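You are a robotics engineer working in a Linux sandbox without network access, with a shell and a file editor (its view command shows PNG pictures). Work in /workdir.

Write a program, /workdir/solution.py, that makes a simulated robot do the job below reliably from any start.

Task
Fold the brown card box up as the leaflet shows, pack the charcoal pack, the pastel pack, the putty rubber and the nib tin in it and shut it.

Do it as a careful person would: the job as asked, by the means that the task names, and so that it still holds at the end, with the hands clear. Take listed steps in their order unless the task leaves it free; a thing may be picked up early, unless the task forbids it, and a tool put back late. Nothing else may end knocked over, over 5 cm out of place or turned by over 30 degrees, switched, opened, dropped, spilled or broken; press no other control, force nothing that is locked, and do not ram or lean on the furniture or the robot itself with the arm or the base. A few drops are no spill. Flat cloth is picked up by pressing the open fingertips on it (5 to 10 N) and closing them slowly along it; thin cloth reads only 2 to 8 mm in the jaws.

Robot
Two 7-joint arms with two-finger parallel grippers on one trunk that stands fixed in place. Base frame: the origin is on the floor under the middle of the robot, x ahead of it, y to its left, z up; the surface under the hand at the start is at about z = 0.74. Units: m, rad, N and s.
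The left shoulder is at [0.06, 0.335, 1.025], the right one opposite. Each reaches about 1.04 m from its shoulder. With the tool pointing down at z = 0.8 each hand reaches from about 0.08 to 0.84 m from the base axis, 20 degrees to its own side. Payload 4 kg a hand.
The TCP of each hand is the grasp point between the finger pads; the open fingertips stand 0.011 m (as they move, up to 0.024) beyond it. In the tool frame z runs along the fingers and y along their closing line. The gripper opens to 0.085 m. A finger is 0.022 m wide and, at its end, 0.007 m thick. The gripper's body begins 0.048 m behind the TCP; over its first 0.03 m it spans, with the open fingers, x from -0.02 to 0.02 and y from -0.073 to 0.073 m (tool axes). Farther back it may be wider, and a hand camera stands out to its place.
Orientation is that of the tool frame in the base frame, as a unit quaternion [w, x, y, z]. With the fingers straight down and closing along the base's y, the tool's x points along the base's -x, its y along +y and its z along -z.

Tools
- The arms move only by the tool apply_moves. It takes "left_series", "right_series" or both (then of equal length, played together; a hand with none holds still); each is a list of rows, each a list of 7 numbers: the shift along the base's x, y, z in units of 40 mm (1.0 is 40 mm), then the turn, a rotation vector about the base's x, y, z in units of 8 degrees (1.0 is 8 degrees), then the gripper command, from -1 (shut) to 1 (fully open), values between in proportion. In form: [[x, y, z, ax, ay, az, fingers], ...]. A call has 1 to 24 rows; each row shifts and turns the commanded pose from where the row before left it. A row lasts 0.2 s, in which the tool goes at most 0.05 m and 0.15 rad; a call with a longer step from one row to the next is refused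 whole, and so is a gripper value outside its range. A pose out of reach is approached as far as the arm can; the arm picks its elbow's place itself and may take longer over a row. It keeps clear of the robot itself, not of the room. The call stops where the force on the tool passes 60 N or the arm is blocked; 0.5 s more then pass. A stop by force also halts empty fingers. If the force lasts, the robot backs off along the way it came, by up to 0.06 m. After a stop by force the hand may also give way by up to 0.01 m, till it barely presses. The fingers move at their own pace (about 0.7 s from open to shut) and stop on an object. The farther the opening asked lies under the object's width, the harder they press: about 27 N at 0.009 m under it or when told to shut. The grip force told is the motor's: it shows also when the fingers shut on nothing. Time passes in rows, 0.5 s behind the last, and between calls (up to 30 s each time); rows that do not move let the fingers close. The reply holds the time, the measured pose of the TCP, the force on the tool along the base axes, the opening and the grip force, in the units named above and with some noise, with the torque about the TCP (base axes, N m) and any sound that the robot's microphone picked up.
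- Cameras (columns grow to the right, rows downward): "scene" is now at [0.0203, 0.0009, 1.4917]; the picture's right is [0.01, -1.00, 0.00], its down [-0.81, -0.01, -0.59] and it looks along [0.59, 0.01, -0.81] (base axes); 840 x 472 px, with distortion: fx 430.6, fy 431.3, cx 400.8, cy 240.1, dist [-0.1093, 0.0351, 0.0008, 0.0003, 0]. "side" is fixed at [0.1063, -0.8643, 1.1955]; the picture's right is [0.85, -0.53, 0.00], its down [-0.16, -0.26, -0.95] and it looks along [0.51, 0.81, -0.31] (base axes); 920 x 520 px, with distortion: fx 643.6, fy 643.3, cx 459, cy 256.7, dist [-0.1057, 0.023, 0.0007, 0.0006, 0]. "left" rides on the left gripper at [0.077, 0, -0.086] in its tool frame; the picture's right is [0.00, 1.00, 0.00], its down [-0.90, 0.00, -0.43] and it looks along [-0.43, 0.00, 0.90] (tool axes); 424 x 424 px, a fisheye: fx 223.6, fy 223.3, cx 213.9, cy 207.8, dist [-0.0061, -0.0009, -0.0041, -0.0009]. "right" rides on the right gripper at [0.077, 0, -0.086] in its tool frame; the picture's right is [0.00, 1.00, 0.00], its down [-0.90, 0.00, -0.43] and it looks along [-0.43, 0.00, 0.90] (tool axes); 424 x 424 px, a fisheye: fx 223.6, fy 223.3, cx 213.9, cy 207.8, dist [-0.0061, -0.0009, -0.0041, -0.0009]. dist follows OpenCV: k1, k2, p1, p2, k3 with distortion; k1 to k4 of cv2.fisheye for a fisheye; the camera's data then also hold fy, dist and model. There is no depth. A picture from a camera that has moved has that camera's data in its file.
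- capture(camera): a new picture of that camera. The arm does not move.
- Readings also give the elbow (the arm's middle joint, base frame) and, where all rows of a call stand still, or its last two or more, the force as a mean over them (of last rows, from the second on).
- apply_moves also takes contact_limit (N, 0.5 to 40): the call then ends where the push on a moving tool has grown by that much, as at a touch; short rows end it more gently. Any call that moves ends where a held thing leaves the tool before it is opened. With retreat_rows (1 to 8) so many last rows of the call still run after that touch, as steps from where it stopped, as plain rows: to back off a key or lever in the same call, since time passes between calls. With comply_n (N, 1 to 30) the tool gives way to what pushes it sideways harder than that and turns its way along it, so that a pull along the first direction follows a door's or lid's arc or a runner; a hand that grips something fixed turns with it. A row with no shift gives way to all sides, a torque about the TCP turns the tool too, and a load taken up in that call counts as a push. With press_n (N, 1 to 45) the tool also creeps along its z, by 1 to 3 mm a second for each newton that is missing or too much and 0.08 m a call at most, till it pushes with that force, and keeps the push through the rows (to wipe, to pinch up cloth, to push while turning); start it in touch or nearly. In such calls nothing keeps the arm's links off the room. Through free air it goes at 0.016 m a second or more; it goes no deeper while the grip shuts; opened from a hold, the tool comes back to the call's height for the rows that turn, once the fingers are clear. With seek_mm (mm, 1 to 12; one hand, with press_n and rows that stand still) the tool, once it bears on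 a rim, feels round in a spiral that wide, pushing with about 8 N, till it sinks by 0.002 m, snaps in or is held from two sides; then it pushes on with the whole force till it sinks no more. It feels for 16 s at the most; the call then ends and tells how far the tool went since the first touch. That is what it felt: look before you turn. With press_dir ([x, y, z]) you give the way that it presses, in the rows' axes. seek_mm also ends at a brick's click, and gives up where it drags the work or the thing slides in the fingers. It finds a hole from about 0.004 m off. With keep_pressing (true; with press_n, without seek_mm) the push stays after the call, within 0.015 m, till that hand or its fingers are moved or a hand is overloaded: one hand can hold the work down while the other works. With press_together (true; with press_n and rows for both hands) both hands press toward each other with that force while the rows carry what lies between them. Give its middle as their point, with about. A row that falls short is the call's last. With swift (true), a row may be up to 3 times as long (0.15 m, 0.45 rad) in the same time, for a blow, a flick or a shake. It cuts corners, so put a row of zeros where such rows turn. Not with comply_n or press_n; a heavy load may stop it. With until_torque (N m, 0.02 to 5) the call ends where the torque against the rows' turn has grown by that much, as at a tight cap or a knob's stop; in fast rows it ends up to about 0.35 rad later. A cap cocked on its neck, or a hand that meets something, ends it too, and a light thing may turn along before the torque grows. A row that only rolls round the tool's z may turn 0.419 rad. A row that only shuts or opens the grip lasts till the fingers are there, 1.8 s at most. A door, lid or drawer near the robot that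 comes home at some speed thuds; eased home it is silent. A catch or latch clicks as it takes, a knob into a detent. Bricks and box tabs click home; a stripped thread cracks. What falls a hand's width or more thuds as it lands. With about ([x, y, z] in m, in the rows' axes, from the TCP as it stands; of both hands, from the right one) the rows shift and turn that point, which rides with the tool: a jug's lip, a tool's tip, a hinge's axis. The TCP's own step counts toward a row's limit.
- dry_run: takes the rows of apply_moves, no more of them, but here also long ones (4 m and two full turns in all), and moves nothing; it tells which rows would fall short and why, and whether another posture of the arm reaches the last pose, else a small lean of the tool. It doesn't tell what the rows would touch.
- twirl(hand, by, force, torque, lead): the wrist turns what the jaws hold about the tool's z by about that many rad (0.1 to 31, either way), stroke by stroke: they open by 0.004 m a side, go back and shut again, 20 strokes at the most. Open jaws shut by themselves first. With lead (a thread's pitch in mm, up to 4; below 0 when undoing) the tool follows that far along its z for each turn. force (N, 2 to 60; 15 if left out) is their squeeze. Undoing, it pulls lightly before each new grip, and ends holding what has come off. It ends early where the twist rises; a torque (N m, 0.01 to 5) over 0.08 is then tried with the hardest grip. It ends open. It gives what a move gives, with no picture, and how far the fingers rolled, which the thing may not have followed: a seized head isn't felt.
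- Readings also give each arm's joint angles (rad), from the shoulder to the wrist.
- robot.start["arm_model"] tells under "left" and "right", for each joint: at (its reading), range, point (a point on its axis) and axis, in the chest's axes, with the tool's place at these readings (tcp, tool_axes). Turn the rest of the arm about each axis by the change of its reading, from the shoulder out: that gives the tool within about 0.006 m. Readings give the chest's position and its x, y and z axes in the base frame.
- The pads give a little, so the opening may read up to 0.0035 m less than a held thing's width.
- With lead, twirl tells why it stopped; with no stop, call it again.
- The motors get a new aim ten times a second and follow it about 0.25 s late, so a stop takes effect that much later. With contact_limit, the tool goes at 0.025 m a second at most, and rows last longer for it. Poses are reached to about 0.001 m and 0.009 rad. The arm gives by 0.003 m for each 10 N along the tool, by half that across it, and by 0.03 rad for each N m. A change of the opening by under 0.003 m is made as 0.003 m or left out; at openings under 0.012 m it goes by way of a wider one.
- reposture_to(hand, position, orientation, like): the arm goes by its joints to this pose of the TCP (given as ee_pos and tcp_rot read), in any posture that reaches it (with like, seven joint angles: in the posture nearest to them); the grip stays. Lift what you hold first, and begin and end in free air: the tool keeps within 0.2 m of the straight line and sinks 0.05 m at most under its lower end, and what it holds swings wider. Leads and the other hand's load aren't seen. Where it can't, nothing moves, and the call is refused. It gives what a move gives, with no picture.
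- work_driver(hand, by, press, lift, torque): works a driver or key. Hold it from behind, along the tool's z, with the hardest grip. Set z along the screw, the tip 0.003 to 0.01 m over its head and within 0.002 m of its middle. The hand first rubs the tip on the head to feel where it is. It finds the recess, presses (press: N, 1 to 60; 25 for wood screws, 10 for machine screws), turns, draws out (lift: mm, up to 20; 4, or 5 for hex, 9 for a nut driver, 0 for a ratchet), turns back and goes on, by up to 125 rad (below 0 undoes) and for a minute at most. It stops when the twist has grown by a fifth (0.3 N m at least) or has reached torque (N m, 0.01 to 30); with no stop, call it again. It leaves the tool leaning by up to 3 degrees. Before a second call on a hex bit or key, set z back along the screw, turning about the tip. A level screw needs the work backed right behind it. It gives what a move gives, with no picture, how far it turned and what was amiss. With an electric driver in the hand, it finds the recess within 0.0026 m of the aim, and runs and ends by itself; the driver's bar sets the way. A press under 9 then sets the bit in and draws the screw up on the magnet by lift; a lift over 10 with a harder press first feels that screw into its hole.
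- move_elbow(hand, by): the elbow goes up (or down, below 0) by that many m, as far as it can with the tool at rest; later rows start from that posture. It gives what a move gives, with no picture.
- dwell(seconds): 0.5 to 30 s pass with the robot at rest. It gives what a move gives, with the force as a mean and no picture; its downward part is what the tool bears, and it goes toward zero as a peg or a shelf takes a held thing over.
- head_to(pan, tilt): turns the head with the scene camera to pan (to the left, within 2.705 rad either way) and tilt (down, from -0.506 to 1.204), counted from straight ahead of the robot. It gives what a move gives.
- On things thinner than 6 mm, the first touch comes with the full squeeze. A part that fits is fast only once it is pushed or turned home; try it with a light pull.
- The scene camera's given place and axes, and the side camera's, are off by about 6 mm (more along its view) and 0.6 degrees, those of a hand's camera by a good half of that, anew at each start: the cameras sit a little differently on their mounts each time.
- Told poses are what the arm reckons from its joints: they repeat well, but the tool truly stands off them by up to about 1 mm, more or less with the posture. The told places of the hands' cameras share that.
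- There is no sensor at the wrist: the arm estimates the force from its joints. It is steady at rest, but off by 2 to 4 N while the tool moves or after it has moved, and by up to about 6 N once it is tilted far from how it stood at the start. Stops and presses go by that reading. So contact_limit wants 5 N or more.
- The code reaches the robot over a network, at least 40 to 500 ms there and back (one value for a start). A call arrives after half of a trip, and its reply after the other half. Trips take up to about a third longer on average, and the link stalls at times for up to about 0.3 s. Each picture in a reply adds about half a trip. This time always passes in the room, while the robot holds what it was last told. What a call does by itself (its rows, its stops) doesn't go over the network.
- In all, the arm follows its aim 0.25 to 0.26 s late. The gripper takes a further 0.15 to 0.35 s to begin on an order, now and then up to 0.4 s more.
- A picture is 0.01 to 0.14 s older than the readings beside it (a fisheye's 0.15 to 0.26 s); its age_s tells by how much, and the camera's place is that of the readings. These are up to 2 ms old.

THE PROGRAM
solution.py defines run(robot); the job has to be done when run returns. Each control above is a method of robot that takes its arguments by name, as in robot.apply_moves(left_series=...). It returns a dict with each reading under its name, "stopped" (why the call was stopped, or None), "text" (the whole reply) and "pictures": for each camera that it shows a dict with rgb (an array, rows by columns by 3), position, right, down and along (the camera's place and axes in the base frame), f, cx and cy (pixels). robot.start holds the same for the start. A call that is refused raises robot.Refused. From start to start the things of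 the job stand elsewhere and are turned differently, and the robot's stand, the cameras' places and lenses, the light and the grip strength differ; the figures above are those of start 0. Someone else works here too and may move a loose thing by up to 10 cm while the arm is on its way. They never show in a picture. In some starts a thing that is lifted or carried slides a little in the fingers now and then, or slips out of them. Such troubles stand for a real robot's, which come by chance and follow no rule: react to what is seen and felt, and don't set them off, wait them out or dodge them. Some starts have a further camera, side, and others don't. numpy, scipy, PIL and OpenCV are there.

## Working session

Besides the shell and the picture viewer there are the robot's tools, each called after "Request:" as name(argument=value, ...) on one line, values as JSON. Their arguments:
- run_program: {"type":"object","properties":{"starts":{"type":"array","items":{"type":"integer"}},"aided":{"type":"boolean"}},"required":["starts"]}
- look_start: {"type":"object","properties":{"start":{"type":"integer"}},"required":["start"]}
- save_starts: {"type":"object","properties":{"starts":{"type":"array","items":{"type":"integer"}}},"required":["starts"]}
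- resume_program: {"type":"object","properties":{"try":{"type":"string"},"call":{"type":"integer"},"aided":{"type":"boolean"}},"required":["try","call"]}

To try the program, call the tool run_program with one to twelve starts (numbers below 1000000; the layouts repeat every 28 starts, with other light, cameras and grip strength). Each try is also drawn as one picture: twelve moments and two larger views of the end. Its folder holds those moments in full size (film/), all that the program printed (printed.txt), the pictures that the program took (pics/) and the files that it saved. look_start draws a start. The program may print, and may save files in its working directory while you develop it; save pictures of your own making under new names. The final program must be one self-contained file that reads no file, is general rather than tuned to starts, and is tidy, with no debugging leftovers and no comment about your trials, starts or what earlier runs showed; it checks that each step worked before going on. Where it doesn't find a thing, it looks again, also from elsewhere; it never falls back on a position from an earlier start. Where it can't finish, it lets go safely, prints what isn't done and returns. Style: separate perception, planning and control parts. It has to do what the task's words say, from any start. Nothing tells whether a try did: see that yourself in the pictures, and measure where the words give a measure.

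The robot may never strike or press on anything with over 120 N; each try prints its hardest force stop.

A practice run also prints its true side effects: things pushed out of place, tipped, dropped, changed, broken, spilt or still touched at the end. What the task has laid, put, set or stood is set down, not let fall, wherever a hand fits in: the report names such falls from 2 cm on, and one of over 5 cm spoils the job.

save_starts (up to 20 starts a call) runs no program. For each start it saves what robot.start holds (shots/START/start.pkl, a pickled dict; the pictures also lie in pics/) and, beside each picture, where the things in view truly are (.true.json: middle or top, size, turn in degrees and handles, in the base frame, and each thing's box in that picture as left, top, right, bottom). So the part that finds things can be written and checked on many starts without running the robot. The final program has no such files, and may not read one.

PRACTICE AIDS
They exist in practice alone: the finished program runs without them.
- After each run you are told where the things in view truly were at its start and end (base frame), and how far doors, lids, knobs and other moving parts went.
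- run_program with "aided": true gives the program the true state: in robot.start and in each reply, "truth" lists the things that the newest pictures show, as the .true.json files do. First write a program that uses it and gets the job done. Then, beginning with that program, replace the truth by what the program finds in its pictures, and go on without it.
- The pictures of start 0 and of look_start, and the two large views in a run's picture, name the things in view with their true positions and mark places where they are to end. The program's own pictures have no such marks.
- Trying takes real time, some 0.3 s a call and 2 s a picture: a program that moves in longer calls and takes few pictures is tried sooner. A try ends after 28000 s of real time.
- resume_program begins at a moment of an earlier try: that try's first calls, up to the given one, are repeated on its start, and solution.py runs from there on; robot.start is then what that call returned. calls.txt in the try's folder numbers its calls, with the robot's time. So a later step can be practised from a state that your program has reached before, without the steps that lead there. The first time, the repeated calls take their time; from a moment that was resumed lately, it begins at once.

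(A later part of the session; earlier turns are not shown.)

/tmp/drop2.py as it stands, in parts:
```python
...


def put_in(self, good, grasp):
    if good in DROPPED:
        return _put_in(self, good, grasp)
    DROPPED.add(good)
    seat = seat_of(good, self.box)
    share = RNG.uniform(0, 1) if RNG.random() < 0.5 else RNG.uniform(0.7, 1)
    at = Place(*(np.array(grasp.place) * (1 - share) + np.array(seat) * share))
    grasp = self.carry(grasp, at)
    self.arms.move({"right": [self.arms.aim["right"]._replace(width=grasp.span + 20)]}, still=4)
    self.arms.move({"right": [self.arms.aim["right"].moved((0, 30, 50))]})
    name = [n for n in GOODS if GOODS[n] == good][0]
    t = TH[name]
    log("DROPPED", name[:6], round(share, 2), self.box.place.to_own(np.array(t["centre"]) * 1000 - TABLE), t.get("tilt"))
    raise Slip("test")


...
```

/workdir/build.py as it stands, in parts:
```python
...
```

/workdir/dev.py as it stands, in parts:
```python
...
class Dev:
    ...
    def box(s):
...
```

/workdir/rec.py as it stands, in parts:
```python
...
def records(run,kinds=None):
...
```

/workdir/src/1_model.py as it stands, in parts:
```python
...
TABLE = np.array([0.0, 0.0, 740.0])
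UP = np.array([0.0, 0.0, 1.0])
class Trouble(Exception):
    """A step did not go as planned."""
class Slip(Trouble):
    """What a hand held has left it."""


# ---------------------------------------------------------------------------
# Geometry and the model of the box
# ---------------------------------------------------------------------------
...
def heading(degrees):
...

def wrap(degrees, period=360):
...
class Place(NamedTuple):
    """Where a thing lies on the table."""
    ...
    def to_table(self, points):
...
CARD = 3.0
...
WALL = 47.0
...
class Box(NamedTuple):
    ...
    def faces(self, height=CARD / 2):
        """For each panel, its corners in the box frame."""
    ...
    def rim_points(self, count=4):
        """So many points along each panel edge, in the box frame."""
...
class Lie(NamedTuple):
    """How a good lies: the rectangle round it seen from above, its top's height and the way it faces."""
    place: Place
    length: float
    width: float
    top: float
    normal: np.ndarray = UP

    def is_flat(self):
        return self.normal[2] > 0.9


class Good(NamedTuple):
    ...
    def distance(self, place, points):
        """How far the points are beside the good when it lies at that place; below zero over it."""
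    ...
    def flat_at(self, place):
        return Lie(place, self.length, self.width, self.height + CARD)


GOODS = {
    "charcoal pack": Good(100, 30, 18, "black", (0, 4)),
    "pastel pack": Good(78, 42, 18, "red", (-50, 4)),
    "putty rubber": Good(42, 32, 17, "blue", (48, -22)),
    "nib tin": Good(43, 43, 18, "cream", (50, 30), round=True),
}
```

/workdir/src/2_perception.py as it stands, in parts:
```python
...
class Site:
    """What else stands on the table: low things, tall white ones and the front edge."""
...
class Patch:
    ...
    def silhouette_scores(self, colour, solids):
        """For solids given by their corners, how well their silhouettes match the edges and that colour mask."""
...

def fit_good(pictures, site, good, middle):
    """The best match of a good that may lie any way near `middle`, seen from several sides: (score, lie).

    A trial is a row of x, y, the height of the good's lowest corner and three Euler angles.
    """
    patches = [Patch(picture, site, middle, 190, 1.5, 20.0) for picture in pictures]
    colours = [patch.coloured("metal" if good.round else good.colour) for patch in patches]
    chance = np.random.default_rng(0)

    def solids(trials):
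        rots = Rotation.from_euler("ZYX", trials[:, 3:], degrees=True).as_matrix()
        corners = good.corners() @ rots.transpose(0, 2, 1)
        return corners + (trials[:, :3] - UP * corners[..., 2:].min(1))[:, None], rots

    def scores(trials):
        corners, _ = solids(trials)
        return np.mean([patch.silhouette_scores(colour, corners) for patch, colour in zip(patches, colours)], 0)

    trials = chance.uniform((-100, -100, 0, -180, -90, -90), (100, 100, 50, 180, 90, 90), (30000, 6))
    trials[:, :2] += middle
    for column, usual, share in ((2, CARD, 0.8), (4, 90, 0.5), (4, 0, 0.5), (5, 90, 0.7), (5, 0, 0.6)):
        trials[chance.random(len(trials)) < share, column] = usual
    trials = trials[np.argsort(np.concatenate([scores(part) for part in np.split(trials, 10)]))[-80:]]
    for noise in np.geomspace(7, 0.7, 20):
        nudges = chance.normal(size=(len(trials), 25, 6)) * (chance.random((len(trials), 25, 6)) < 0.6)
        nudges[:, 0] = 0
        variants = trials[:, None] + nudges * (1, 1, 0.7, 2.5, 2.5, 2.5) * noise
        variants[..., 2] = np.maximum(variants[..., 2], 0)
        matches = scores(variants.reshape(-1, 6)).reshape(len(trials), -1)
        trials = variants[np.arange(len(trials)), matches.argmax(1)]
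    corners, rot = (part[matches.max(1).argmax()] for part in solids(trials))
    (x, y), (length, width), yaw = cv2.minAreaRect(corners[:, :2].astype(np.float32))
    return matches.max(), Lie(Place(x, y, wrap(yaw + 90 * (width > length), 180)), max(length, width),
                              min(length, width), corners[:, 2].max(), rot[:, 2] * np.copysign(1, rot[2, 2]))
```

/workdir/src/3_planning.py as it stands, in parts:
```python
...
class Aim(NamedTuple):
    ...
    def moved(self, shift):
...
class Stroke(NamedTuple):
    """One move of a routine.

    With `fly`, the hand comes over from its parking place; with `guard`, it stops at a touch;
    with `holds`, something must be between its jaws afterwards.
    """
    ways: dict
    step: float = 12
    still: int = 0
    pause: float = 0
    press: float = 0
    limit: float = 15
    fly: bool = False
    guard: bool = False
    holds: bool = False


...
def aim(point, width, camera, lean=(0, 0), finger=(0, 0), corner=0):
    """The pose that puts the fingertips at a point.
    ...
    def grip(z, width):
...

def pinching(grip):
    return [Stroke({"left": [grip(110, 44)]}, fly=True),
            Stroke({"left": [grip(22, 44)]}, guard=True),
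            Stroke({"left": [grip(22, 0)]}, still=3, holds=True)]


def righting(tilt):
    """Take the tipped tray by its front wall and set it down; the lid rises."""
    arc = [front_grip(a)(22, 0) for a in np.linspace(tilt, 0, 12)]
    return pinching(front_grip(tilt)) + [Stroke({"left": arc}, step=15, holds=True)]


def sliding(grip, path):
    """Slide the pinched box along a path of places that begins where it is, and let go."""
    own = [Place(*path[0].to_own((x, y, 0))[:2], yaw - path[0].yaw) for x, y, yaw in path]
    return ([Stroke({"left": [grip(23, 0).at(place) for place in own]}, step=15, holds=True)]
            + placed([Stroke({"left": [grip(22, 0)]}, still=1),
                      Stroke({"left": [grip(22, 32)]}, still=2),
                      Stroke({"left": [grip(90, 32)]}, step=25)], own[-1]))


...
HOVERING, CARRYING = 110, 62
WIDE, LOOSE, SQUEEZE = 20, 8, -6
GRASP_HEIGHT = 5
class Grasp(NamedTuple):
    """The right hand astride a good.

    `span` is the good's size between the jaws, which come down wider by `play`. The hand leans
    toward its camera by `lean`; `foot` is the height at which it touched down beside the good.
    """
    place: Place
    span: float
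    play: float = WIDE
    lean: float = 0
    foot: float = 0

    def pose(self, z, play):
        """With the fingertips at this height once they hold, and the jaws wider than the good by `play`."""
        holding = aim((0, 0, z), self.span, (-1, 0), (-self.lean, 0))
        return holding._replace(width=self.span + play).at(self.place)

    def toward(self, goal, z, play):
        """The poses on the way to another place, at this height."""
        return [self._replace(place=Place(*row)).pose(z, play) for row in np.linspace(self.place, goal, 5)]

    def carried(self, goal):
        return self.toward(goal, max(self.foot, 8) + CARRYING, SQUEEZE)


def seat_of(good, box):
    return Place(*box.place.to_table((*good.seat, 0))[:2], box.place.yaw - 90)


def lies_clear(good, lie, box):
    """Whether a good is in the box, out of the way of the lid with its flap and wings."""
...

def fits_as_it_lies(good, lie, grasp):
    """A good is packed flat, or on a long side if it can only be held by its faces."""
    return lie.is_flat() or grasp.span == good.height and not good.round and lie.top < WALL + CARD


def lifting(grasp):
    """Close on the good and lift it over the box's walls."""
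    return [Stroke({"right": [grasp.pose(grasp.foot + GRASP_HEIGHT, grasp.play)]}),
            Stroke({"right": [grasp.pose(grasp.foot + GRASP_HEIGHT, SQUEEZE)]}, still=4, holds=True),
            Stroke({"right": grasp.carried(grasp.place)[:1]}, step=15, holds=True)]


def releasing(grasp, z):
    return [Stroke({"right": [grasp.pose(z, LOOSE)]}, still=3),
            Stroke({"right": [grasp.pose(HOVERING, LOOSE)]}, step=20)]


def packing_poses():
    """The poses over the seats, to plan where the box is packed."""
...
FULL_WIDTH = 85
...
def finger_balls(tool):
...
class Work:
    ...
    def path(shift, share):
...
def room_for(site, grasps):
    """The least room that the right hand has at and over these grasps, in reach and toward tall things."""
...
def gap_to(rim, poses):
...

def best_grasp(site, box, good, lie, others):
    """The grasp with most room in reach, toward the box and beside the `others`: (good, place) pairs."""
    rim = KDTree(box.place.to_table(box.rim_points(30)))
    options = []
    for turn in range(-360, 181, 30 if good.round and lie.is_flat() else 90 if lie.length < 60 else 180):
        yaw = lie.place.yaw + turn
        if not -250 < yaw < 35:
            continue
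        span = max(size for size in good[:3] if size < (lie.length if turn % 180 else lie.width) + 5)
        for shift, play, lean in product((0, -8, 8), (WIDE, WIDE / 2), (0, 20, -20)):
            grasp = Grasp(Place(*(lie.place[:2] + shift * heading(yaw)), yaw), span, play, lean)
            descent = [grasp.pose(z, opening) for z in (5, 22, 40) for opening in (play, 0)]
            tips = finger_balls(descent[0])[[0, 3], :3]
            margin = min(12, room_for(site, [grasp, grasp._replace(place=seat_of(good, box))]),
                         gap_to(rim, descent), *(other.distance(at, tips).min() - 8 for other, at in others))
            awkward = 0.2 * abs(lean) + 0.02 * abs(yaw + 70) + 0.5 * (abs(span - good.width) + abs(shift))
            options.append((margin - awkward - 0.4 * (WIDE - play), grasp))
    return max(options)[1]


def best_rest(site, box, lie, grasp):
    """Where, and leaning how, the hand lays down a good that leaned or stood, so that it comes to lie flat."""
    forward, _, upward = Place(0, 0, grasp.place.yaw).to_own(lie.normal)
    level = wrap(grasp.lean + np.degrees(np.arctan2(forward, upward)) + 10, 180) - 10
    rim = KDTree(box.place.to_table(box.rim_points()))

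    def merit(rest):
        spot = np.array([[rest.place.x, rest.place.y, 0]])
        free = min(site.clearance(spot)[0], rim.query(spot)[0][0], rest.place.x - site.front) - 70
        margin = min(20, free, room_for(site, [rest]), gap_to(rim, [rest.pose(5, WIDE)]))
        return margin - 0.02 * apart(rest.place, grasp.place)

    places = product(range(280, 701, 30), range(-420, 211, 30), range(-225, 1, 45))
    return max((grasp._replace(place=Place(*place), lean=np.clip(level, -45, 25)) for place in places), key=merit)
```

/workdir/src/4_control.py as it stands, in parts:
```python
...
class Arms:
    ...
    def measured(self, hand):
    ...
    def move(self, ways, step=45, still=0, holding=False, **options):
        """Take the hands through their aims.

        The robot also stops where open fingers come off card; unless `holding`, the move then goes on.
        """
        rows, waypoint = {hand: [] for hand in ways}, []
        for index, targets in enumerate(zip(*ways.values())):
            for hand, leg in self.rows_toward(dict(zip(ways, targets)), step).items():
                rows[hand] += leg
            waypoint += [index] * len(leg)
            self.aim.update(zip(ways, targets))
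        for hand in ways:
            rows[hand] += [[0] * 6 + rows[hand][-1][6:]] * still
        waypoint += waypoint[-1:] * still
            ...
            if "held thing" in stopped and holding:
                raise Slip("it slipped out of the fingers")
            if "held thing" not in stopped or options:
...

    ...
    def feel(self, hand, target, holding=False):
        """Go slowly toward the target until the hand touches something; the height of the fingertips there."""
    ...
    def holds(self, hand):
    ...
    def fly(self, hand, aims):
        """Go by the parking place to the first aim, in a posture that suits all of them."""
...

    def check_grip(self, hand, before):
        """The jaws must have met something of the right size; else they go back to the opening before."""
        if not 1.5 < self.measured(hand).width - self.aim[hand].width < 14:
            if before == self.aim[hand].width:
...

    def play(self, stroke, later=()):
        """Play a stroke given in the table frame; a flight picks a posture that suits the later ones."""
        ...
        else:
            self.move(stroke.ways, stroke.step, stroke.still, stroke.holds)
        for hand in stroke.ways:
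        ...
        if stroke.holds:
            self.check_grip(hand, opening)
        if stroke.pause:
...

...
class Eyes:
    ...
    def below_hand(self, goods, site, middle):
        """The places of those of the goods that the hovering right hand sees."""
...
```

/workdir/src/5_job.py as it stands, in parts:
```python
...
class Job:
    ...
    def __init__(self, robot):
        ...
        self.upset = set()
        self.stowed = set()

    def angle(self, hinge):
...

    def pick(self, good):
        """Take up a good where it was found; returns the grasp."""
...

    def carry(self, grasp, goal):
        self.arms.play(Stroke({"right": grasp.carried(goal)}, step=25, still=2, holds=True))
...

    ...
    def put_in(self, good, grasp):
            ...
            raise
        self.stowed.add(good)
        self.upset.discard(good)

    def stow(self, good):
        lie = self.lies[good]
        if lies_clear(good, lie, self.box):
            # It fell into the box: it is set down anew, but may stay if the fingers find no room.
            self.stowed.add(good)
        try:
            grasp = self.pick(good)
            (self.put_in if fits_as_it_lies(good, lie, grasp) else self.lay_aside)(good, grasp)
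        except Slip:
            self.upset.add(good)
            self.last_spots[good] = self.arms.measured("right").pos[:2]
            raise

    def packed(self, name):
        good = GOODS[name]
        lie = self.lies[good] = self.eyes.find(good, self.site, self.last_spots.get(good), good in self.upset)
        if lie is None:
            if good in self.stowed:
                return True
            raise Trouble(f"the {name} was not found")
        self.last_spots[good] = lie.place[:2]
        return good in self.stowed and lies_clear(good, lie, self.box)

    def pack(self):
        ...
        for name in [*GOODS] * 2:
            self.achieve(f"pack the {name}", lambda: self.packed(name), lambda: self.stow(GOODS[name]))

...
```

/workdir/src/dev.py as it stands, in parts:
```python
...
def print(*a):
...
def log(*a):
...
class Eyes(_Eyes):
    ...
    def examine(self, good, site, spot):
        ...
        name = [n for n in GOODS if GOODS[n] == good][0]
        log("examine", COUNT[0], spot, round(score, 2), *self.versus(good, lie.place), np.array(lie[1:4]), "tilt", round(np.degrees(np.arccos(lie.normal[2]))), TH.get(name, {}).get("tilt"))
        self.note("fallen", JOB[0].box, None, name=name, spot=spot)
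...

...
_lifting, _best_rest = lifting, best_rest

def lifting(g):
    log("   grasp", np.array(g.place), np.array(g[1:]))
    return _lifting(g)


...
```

```bash
cd /workdir && python3 - <<'E'
import re
p='src/2_perception.py'; s=open(p).read()
old=s[s.index("    def scores(trials):\n        corners, _ = solids(trials)"):s.index("    trials = chance.uniform(")]
new='''    def scores(trials, flat_bonus=FLAT_BONUS):
        corners, rots = solids(trials)
        matches = [patch.silhouette_scores(colour, corners) for patch, colour in zip(patches, colours)]
        return np.mean(matches, 0) + flat_bonus * rots[:, 2, 2] ** 100

'''
s=s.replace(old,new)
old=s[s.index("    corners, rot = (part[matches.max(1).argmax()]"):]
new='''    best = trials[[matches.max(1).argmax()]]
    (corners,), (rot,) = solids(best)
    (x, y), (length, width), yaw = cv2.minAreaRect(corners[:, :2].astype(np.float32))
    return scores(best, 0)[0], Lie(Place(x, y, wrap(yaw + 90 * (width > length), 180)), max(length, width),
                                   min(length, width), corners[:, 2].max(), rot[:, 2] * np.copysign(1, rot[2, 2]))
'''
s=s.replace(old,new).replace("def fit_good(","FLAT_BONUS = 0.1\n\n\ndef fit_good(")
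open(p,'w').write(s)
E
python3 build.py lib
cat > /tmp/v4.py <<'E'
import os; os.environ["OMP_NUM_THREADS"]="1"
import sys,time; sys.path.insert(0,'/workdir')
from rec import *
for run in sys.argv[1:]:
  seen=set()
  for r in records(run,['fallen']):
    t=r.pics[-1].things[r.name]; c=np.array(t['centre'])*1000-TABLE
    key=(r.name,tuple((c/4).round()))
    if key in seen or np.linalg.norm(c[:2]-r.spot)>100: continue
    seen.add(key)
    site=Site(r.pics[0],r.prior)
    s,lie=fit_good(r.pics,site,GOODS[r.name],r.spot)
    tt=t.get('tilt'); tt=min(tt,180-tt); est=round(np.degrees(np.arccos(lie.normal[2])))
    print(r.run[4:],r.i,r.name[:6],round(s,2),np.array(lie.place[:2])-c[:2],'top',round(lie.top),round(t['foot_top_z'][1]*1000-740),'tilt',est,tt,'BAD' if abs(est-tt)>10 else '',flush=True)
E
(python3 /tmp/v4.py 051_start0/ 051_start2 051_start3 051_start5 051_start6 051_start7 > /tmp/a.txt 2>&1 &  python3 /tmp/v4.py 051_start8 051_start9 051_start1 > /tmp/b.txt 2>&1; wait); cat /tmp/a.txt /tmp/b.txt | wc -l; cat /tmp/a.txt /tmp/b.txt | grep "BAD\|nib\|Err\|Trace"
```

```text
79
start3 65 putty  1.25 [-1.7  1.2] top 18 30 tilt 0 17 BAD
start3 75 nib ti 0.67 [46.6 66.5] top 26 53 tilt 1 56 BAD
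start3 83 nib ti 1.07 [-0.5 -0.4] top 18 18 tilt 0 0 
start5 75 nib ti 1.04 [-0.1 -1.1] top 39 39 tilt 2 2 
start5 79 nib ti 1.06 [-1.5  0.5] top 19 18 tilt 1 0 
start7 65 putty  1.26 [10.6  0.8] top 17 35 tilt 0 45 BAD
start7 74 nib ti 1.16 [0.1 1.3] top 23 21 tilt 1 0 
start8 57 putty  0.99 [ 1.  -0.4] top 18 32 tilt 1 34 BAD
start8 71 nib ti 1.05 [-0.4 -1.1] top 18 18 tilt 1 0 
start9 66 nib ti 0.68 [-1.6 37.6] top 24 54 tilt 1 88 BAD
start1 75 nib ti 1.09 [ 0.7 -0.1] top 40 39 tilt 0 2 
start1 79 nib ti 1.07 [0.9 2.5] top 19 18 tilt 2 0 
start10 78 nib ti 0.93 [ 0.1 -2.5] top 25 26 tilt 3 0 
start10 82 nib ti 1.06 [-0.4 -0.8] top 18 18 tilt 0 0 
start11 87 nib ti 0.66 [-16.5  57. ] top 23 55 tilt 1 65 BAD
start11 93 nib ti 0.67 [-19.   57.4] top 28 55 tilt 1 65 BAD
start12 74 nib ti 0.96 [-1.8 -0.6] top 28 26 tilt 2 0 
start12 78 nib ti 1.11 [-1.3  1.1] top 19 18 tilt 1 0 
```

```bash
cd /workdir && python3 - <<'E'
p='src/2_perception.py'; s=open(p).read()
s=s.replace("FLAT_BONUS = 0.1\n\n\n","")
old=s[s.index("    def scores(trials, flat_bonus"):s.index("    trials = chance.uniform(")]
s=s.replace(old,'''    def scores(trials):
        corners, _ = solids(trials)
        return np.mean([patch.silhouette_scores(colour, corners) for patch, colour in zip(patches, colours)], 0)

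''')
old=s[s.index("    best = trials[[matches.max(1).argmax()]]"):]
s=s.replace(old,'''    corners, rot = (part[matches.max(1).argmax()] for part in solids(trials))
    (x, y), (length, width), yaw = cv2.minAreaRect(corners[:, :2].astype(np.float32))
    return matches.max(), Lie(Place(x, y, wrap(yaw + 90 * (width > length), 180)), max(length, width),
                              min(length, width), corners[:, 2].max(), rot[:, 2] * np.copysign(1, rot[2, 2]))
''')
open(p,'w').write(s)

p='src/3_planning.py'; s=open(p).read()
s=s.replace('''    with `holds`, something must be between its jaws afterwards.
''','''    with `holds`, something of at most that thickness must be between its jaws afterwards.
''').replace("    holds: bool = False\n","    holds: float = 0\n")
s=s.replace('[grip(22, 0)]}, still=3, holds=True)]','[grip(22, 0)]}, still=3, holds=THICKEST_WALL)]')
s=s.replace('[Stroke({"left": arc}, step=15, holds=True)]','[Stroke({"left": arc}, step=15, holds=THICKEST_WALL)]')
s=s.replace('for place in own]}, step=15, holds=True)]','for place in own]}, step=15, holds=THICKEST_WALL)]')
s=s.replace("def pinching(grip):","THICKEST_WALL = 14\n\n\ndef pinching(grip):")
s=s.replace('''    `span` is the good's size between the jaws, which come down wider by `play`. The hand leans
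    toward its camera by `lean`; `foot` is the height at which it touched down beside the good.
    """''','''    `span` is the good's size between the jaws, which come down wider by `play`. The hand leans
    toward its camera by `lean` and passes other things by `room`; `foot` is the height at which
    it touched down beside the good.
    """''').replace("    lean: float = 0\n    foot: float = 0\n","    lean: float = 0\n    room: float = 0\n    foot: float = 0\n")
s=s.replace('''    def carried(self, goal):
        return self.toward(goal, max(self.foot, 8) + CARRYING, SQUEEZE)
''','''    def carried(self, goal):
        return self.toward(goal, max(self.foot, 8) + CARRYING, SQUEEZE)

    def holding(self, aims, **options):
        """A stroke with the good in the jaws, and no card along with it."""
        return Stroke({"right": aims}, holds=self.span + CARD - 1, **options)
''').replace('''        holding = aim((0, 0, z), self.span, (-1, 0), (-self.lean, 0))
        return holding._replace(''','''        closed = aim((0, 0, z), self.span, (-1, 0), (-self.lean, 0))
        return closed._replace(''')
old=s[s.index("def fits_as_it_lies"):s.index("def releasing(")]
s=s.replace(old,'''def fits_as_it_lies(good, lie, grasp):
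    """A good is packed flat and held by its sides, or on a long side if it can only be held by its faces."""
    if lie.is_flat():
        return grasp.span < good.width + 15
    return grasp.span == good.height and not good.round and lie.top < WALL + CARD


def lifting(grasp, lie):
    """Close on the good and lift it over the box's walls."""
    if grasp.foot > lie.top - 6:
        raise Trouble("the fingers did not get down beside it")
    z = min(grasp.foot + GRASP_HEIGHT, lie.top - 6)
    return [Stroke({"right": [grasp.pose(z, grasp.play)]}),
            grasp.holding([grasp.pose(z, SQUEEZE)], still=4),
            grasp.holding(grasp.carried(grasp.place)[:1], step=15)]


''')
old=s[s.index("def best_grasp("):s.index("def best_rest(")]
s=s.replace(old,'''def best_grasp(site, box, good, lie, others):
    """The grasp with most room in reach, toward the box and beside the `others`, given with their places."""
    rim = KDTree(box.place.to_table(box.rim_points(40)))
    options = []
    for turn in range(-360, 181, 30 if good.round and lie.is_flat() else 90):
        yaw = lie.place.yaw + turn
        span = max(size for size in good[:3] if size < (lie.length if turn % 180 else lie.width) + 5)
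        for shift, play, lean in product((0, -8, 8), (WIDE, 12, 5), (0, 20, -20)):
            if not -250 < yaw < 35 or span + play > FULL_WIDTH:
                continue
            grasp = Grasp(Place(*(lie.place[:2] + shift * heading(yaw)), yaw), span, play, lean)
            descent = [grasp.pose(z, opening) for z in (0, 10, 20, 30, 40) for opening in (play, 0)]
            tips = finger_balls(descent[0])[[0, 3], None, :3] + np.outer((-11, 0, 11), descent[0].rot[:, 0])
            room = min(12, room_for(site, [grasp, grasp._replace(place=seat_of(good, box))]),
                       gap_to(rim, descent) - CARD / 2,
                       *(other.distance(at, tips).min() - 6 for other, at in others.items()))
            awkward = 0.2 * abs(lean) + 0.02 * abs(yaw + 70) + 0.3 * abs(span - good.width) + 0.5 * abs(shift)
            options.append((room + 4 * min(room - 1, 0) + 0.5 * play - awkward, grasp._replace(room=room)))
    return max(options)[1]


''')
s=s.replace('''        margin = min(20, free, room_for(site, [rest]), gap_to(rim, [rest.pose(5, WIDE)]))
''','''        margin = min(20, free, room_for(site, [rest, rest._replace(lean=grasp.lean)]),
                     gap_to(rim, [rest.pose(5, WIDE)]))
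''')
open(p,'w').write(s)

p='src/4_control.py'; s=open(p).read()
s=s.replace('''    def check_grip(self, hand, before):''','''    def check_grip(self, hand, thickest, before):''')
s=s.replace("if not 1.5 < self.measured(hand).width - self.aim[hand].width < 14:","if not self.holds(hand) or self.measured(hand).width > thickest:")
s=s.replace("self.check_grip(hand, opening)","self.check_grip(hand, stroke.holds, opening)")
s=s.replace("self.move(stroke.ways, stroke.step, stroke.still, stroke.holds)","self.move(stroke.ways, stroke.step, stroke.still, stroke.holds > 0)")
open(p,'w').write(s)
E
grep -n "holds" src/*.py | cut -c1-170; python3 - <<'E'
import re,glob
# widths read while holding goods, against the span
from collections import Counter
c=Counter()
for f in glob.glob('/workdir/runs/05[01]*/log.txt'):
    L=[l for l in open(f) if 'held' not in l]
    for i,l in enumerate(L):
        if l.strip().startswith('grasp'):
            span=float(l.split('] [')[1].split()[0].rstrip(']'))
            ws=[re.search(r' w(\d+) ',x) for x in L[i+2:i+4]]
            if all(ws) and abs(int(ws[1][1])-span)<9: c[(span,int(ws[0][1]),int(ws[1][1]))]+=1
print(sorted(c.items()))
E
```

```text
src/3_planning.py:22:    with `holds`, something of at most that thickness must be between its jaws afterwards.
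src/3_planning.py:32:    holds: float = 0
src/3_planning.py:256:            Stroke({"left": [grip(22, 0)]}, still=3, holds=THICKEST_WALL)]
src/3_planning.py:262:    return pinching(front_grip(tilt)) + [Stroke({"left": arc}, step=15, holds=THICKEST_WALL)]
src/3_planning.py:268:    return ([Stroke({"left": [grip(23, 0).at(place) for place in own]}, step=15, holds=THICKEST_WALL)]
src/3_planning.py:349:        return Stroke({"right": aims}, holds=self.span + CARD - 1, **options)
src/4_control.py:109:    def holds(self, hand):
src/4_control.py:153:        if not self.holds(hand) or self.measured(hand).width > thickest:
src/4_control.py:172:            self.move(stroke.ways, stroke.step, stroke.still, stroke.holds > 0)
src/4_control.py:175:        if stroke.holds:
src/4_control.py:176:            self.check_grip(hand, stroke.holds, opening)
src/4_control.py:191:                if hand not in self.parked and self.holds(hand):
src/5_job.py:9:    """The leaflet's steps in their order; each is checked, and repeated until it holds."""
src/5_job.py:151:        self.arms.play(Stroke({"right": grasp.carried(goal)}, step=25, still=2, holds=True))
src/5_job.py:177:            if not isinstance(trouble, Slip) and self.arms.holds("right"):
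src/dev.py:67:                if np.linalg.norm(d) > 12 and not any(self.holds(h) and self.reading[h + "_grasp_force"] > 3 for h in HANDS):
[((30.0, 29, 29), 12), ((30.0, 30, 30), 19), ((30.0, 31, 31), 3), ((30.0, 32, 32), 1), ((32.0, 30, 30), 13), ((32.0, 31, 31), 6), ((32.0, 32, 32), 1), ((42.0, 40, 40), 5), ((42.0, 42, 36), 2), ((42.0, 42, 42), 24), ((42.0, 43, 43), 2), ((42.0, 44, 44), 1), ((42.0, 45, 45), 1), ((43.0, 42, 37), 1), ((43.0, 42, 42), 25), ((43.0, 43, 43), 1)]
```

```bash
cd /workdir && python3 - <<'E'
p='src/3_planning.py'; s=open(p).read()
s=s.replace('''    With `fly`, the hand comes over from its parking place; with `guard`, it stops at a touch;
    with `holds`, something of at most that thickness must be between its jaws afterwards.
''','''    With `fly`, the hand comes over from its parking place; with `guard`, it stops at a touch.
    With `grips`, its jaws must close on something of at most that thickness; with `holds`,
    that must stay between them.
''').replace("    holds: float = 0\n","    grips: float = 0\n    holds: bool = False\n")
s=s.replace('still=3, holds=THICKEST_WALL)]','still=3, grips=14)]').replace("holds=THICKEST_WALL","holds=True").replace("THICKEST_WALL = 14\n\n\n","")
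s=s.replace('''
    def holding(self, aims, **options):
        """A stroke with the good in the jaws, and no card along with it."""
        return Stroke({"right": aims}, holds=self.span + CARD - 1, **options)
''','')
s=s.replace('''    """Close on the good and lift it over the box's walls."""''','''    """Close on the good, with no card along with it, and lift it over the box's walls."""''')
s=s.replace('''            grasp.holding([grasp.pose(z, SQUEEZE)], still=4),
            grasp.holding(grasp.carried(grasp.place)[:1], step=15)]''','''            Stroke({"right": [grasp.pose(z, SQUEEZE)]}, still=4, grips=grasp.span + 0.8 * CARD),
            Stroke({"right": grasp.carried(grasp.place)[:1]}, step=15, holds=True)]''')
open(p,'w').write(s)

p='src/4_control.py'; s=open(p).read()
old=s[s.index("    def check_grip("):s.index("    def play(")]
s=s.replace(old,'''    def check_grip(self, hand, thickest, opening):
        """The jaws must have met something of the right size; else they go back to that opening."""
        if not self.holds(hand) or self.measured(hand).width > thickest:
            self.move({hand: [self.aim[hand]._replace(width=opening)]}, still=2)
            raise Trouble(f"the {hand} hand closed and missed it")

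''')
s=s.replace("stroke.still, stroke.holds > 0)","stroke.still, stroke.holds)")
s=s.replace('''        if stroke.holds:
            self.check_grip(hand, stroke.holds, opening)
''','''        if stroke.grips:
            self.check_grip(hand, stroke.grips, opening)
        if stroke.holds and not self.holds(hand):
            raise Slip
''')
s=s.replace('raise Slip("it slipped out of the fingers")','raise Slip')
open(p,'w').write(s)

p='src/1_model.py'; s=open(p).read()
s=s.replace('''    """What a hand held has left it."""
''','''    """What a hand held has left it."""

    def __str__(self):
        return "it slipped out of the fingers"
''')
open(p,'w').write(s)

p='src/5_job.py'; s=open(p).read()
s=s.replace("        self.stowed = set()\n","        self.stowed = {}\n")
old=s[s.index("    def pick(self, good):"):s.index("    def carry(")]
s=s.replace(old,'''    def pick(self, good, first, neighbours):
        """Take up a good, correcting the first grasp by a look from above it; returns the grasp."""
        lie = self.lies[good]
        self.arms.fly("right", [first.pose(HOVERING, WIDE), *first.carried(seat_of(good, self.box))])
        loose = self.eyes.below_hand(set(GOODS.values()) - set(neighbours), self.site, lie.place)
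        place = loose.pop(good, None)
        if good not in self.upset:
            if not place or dist(place[:2], lie.place[:2]) > 40:
                self.upset.add(good)
                raise Trouble("it does not lie as it was seen")
            lie = good.flat_at(place)
        grasp = best_grasp(self.site, self.box, good, lie, {**loose, **neighbours})
        way = grasp._replace(place=first.place).toward(grasp.place, HOVERING, WIDE)
        self.arms.move({"right": way + [grasp.pose(max(lie.top, WALL) + 8, grasp.play)]}, step=25)
        grasp = grasp._replace(foot=self.arms.feel("right", grasp.pose(-12, grasp.play)))
        for stroke in lifting(grasp, lie):
            self.arms.play(stroke)
        self.stowed.pop(good, None)
        return grasp

''')
s=s.replace("        self.stowed.add(good)\n        self.upset.discard(good)","        self.stowed[good] = grasp.place\n        self.upset.discard(good)")
old=s[s.index("    def stow(self, good):"):s.index("    def packed(")]
s=s.replace(old,'''    def stow(self, good):
        lie = self.lies[good]
        neighbours = {other: place for other, place in self.stowed.items() if other != good}
        grasp = best_grasp(self.site, self.box, good, lie, neighbours)
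        if lies_clear(good, lie, self.box):
            # It fell into the box: it is set down anew, but may stay if the fingers find no room.
            self.stowed[good] = lie.place
            if grasp.room < 0:
                return
        try:
            grasp = self.pick(good, grasp, neighbours)
            (self.put_in if fits_as_it_lies(good, lie, grasp) else self.lay_aside)(good, grasp)
        except Trouble as trouble:
            hand = self.arms.measured("right")
            if isinstance(trouble, Slip) or self.arms.holds("right"):
                self.upset.add(good)
                self.last_spots[good] = hand.pos[:2]
            if self.arms.holds("right"):
                self.arms.feel("right", self.arms.aim["right"].moved(UP * -hand.pos[2]))
            raise

''')
s=s.replace('''lambda: self.packed(name), lambda: self.stow(GOODS[name]))''','''lambda: self.packed(name), lambda: self.stow(GOODS[name]),
                         "back wall")''')
open(p,'w').write(s)
p='src/dev.py'; s=open(p).read()
s=s.replace("def lifting(g):","def lifting(g, lie):").replace("return _lifting(g)","return _lifting(g, lie)")
open(p,'w').write(s)
E
sed -i 's/raise Slip("test")/raise Slip/; /^_print = lambda/d' /tmp/drop2.py
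echo '_print = lambda *a, p=_print: p(*a) if "slipped" not in str(a) else None' >> /tmp/drop2.py
python3 build.py lib && python3 /tmp/t2.py 2>&1 | head -8; cat /tmp/v3.py
```

```text
undefined set()
unused ['run'] []
long [] 1921
62 18 13 19 3 10 Traceback (most recent call last):
  File "/tmp/t2.py", line 14, in <module>
    print(lies_clear(GOODS['nib tin'],seat_of(GOODS['nib tin'],b),b),lies_clear(GOODS['charcoal pack'],seat_of(GOODS['charcoal pack'],b),b))
          ~~~~~~~~~~^^^^^^^^^^^^^^^^^^^^^^^^^^^^^^^^^^^^^^^^^^^^^^^^
  File "/workdir/lib.py", line 1050, in lies_clear
import os; os.environ["OMP_NUM_THREADS"]="1"
import sys,time; sys.path.insert(0,'/workdir')
from rec import *
for r in records('049',['fallen']):
    t=r.pics[-1].things[r.name]; c=np.array(t['centre'])*1000-TABLE
    site=Site(r.pics[0],r.prior); g=GOODS[r.name]
    s,lie=fit_good(r.pics,site,g,c[:2]); t0=time.time()
    gr=best_grasp(site,r.prior,g,lie,[]); t1=time.time(); rest=best_rest(site,r.prior,lie,gr)
    print(r.name,np.array(gr.place),gr[1:],fits_as_it_lies(g,lie,gr),np.array(rest.place),round(rest.lean),round(t1-t0,1),round(time.time()-t1,1))
```

```bash
cd /workdir && python3 - <<'E'
p='src/1_model.py'; s=open(p).read()
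s=s.replace('''    """How a good lies: the rectangle round it seen from above, its top's height and the way it faces."""
    place: Place
    length: float
    width: float
    top: float
''','''    """How a good lies: the rectangle round it seen from above, two of its heights and the way it faces."""
    place: Place
    length: float
    width: float
    middle: float
    top: float
''')
s=s.replace("return Lie(place, self.length, self.width, self.height + CARD)","return Lie(place, self.length, self.width, CARD + self.height / 2, CARD + self.height)")
open(p,'w').write(s)
p='src/2_perception.py'; s=open(p).read()
old=s[s.index("    return matches.max(), Lie("):]
s=s.replace(old,'''    return matches.max(), Lie(Place(x, y, wrap(yaw + 90 * (width > length), 180)),
                              max(length, width), min(length, width), corners[:, 2].mean(), corners[:, 2].max(),
                              rot[:, 2] * np.copysign(1, rot[2, 2]))
''')
open(p,'w').write(s)
p='src/3_planning.py'; s=open(p).read()
old=s[s.index("def best_grasp("):s.index("def best_rest(")]
s=s.replace(old,'''def grasps_of(good, lie):
    """The ways to take a good between the jaws."""
    step = 30 if good.round and lie.is_flat() else 90 if lie.length < 60 or lie.normal[2] > 0.97 else 180
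    for turn, shift, play, lean in product(range(-360, 181, step), (0, -8, 8), (WIDE, 12, 5), (0, 20, -20)):
        yaw = lie.place.yaw + turn
        span = max(size for size in good[:3] if size < (lie.length if turn % 180 else lie.width) + 5)
        if -250 < yaw < 35 and span + play <= FULL_WIDTH:
            yield Grasp(Place(*(lie.place[:2] + shift * heading(yaw)), yaw), span, play, lean)


def best_grasp(site, box, good, lie, others):
    """The grasp with most room in reach, toward the box and beside the `others`, given with their places.

    The fingertips have to get down to the good's middle, so what is lower is not in their way.
    """
    rim = KDTree(box.place.to_table(box.rim_points(40)))
    higher = [(other, place) for other, place in others.items() if other.flat_at(place).top > lie.middle]

    def judged(grasp):
        descent = [grasp.pose(lie.middle + z, play) for z in range(-6, 40, 10) for play in (grasp.play, 0)]
        tips = finger_balls(descent[0])[[0, 3], None, :3] + np.outer((-11, 0, 11), descent[0].rot[:, 0])
        return grasp._replace(room=min(12, gap_to(rim, descent) - CARD / 2,
                                       room_for(site, [grasp, grasp._replace(place=seat_of(good, box))]),
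                                       *(other.distance(place, tips).min() - 6 for other, place in higher)))

    def merit(grasp):
        awkward = (0.2 * abs(grasp.lean) + 0.02 * abs(grasp.place.yaw + 70) + 0.3 * abs(grasp.span - good.width)
                   + 0.6 * dist(grasp.place[:2], lie.place[:2]))
        return grasp.room + 4 * min(grasp.room - 1, 0) + 0.5 * grasp.play - awkward

    return max(map(judged, grasps_of(good, lie)), key=merit)


''')
open(p,'w').write(s)
p='src/dev.py'; s=open(p).read()
s=s.replace("np.array(lie[1:4])","np.array(lie[1:5])")
open(p,'w').write(s)
E
python3 build.py lib; (python3 /tmp/v5.py normal 044 > /tmp/a.txt 2>&1 &  python3 /tmp/v5.py fallen 051 > /tmp/b.txt 2>&1; wait); cat /tmp/a.txt; grep -v "clear\|nix\|ret" /tmp/b.txt
```

```text
start18 charco [ 240. -220.   17.] 0  | shift [ 2. -8.] yaw -75 span 30 play 20 lean -20 room 3.0 0.1
start8 charco [-200. -384.   17.] 0  | shift [0. 0.] yaw -94 span 30 play 20 lean 20 room 2.2 0.1
044 49
start0 charco [ 49. -44.  41.] 37  | shift [-0.  2.] yaw -84 span 30 play 20 lean 0 room 11.0 0.1
start1 charco [ 11. -16.  12.] 0  | shift [1. 0.] yaw -85 span 30 play 20 lean 0 room 12 0.1
start1 pastel [-28. -45.  47.] 29  | shift [0. 0.] yaw -95 span 42 play 20 lean 0 room 11.6 0.1
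start1 nib ti [ 32. -43.  30.] 2  | shift [3. 8.] yaw -105 span 43 play 20 lean 0 room 12 0.2
start10 charco [-23. -29.  37.] 31  | shift [ 1. -1.] yaw -107 span 30 play 20 lean 0 room 12 0.1
start10 pastel [-53. -49.  40.] 50  | shift [1. 1.] yaw -102 span 42 play 12 lean 0 room 4.1 0.1
start11 charco [  8. -47.  43.] 41  | shift [1. 0.] yaw -85 span 30 play 20 lean 0 room 9.0 0.1
start12 pastel [-46. -35.  34.] 38  | shift [-0.  1.] yaw -91 span 42 play 20 lean 0 room 3.5 0.1
start2 pastel [-42. -26.  12.] 0  | shift [-0.  0.] yaw -87 span 42 play 5 lean 0 room -4.0 0.1
start3 putty  [ 31. -43.  26.] 132  | shift [-3.  8.] yaw -74 span 42 play 20 lean 0 room 12 0.2
start3 nib ti [  6. -47.  24.] 56  | shift [-1. -1.] yaw -89 span 43 play 20 lean 0 room 7.7 0.1
start5 charco [-33. -34.  39.] 33  | shift [-1. -1.] yaw -64 span 30 play 20 lean 0 room 12 0.1
start5 nib ti [ 24. -46.  30.] 2  | shift [4. 4.] yaw -120 span 43 play 20 lean 0 room 0.1 0.2
start6 charco [  8. -16.  12.] 0  | shift [-0.  0.] yaw -90 span 30 play 20 lean 0 room 12 0.1
start6 pastel [-35. -50.  49.] 33  | shift [1. 8.] yaw -99 span 42 play 20 lean 0 room 12 0.1
start6 pastel [123. -37.   9.] 0  | shift [-1. -0.] yaw -88 span 42 play 20 lean -20 room -8.2 0.0
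start6 pastel [116. -33.   9.] 0  | shift [ 7. -0.] yaw 1 span 78 play 5 lean 0 room 7.2 0.1
start7 charco [ 17. -51.  45.] 43  | shift [0. 9.] yaw -96 span 30 play 20 lean 0 room 12 0.1
start8 putty  [ 11. -96.  16.] 146  | shift [ 1. -0.] yaw -91 span 42 play 20 lean -20 room 11.1 0.2
start9 nib ti [ 43. -58.  24.] 88  | shift [-0.  9.] yaw -90 span 43 play 20 lean 0 room 3.0 0.1
051 38
```

```bash
cd /workdir
cat > /tmp/sum.sh <<'E'
cd /workdir; for d in runs/$1_start*; do echo "#### $d"; sed -n '/^# pack/,$p' $d/log.txt | python3 -c "
import sys,re
out=[]
for l in sys.stdin:
    l=l.strip()
    if l.startswith('== pack') or l.startswith('== shut'):
        if out: print(' | '.join(out))
        out=[]
    elif l.startswith('DROPPED'): out=[re.sub(r'\s+',' ',l[8:])]
    elif not out: continue
    elif l.startswith('examine'):
        m=re.search(r'\] (\d\.\d+) .*tilt (\d+) (\w+)',l); out.append('ex%s t%s/%s'%(m[1],m[2],m[3]))
    elif l.startswith('grasp'): out.append('g'+re.sub(r'\s+',' ',l.split('] ')[1]))
    elif l.startswith('rest'): out.append('aside')
    elif l.startswith('PRINT') and 'test' not in l: out.append(l.split(': ')[-1][-26:].upper())
if out: print(' | '.join(out))
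"; done
E
sed -i 's/^    raise Slip$/    raise Slip/' /tmp/drop2.py; python3 build.py dev real /tmp/drop2.py && python3 -m py_compile solution.py && tail -6 solution.py
```

```text
    log("DROPPED", name[:6], round(share, 2), self.box.place.to_own(np.array(t["centre"]) * 1000 - TABLE), t.get("tilt"))
    raise Slip


Job.put_in = put_in
_print = lambda *a, p=_print: p(*a) if "slipped" not in str(a) else None
```

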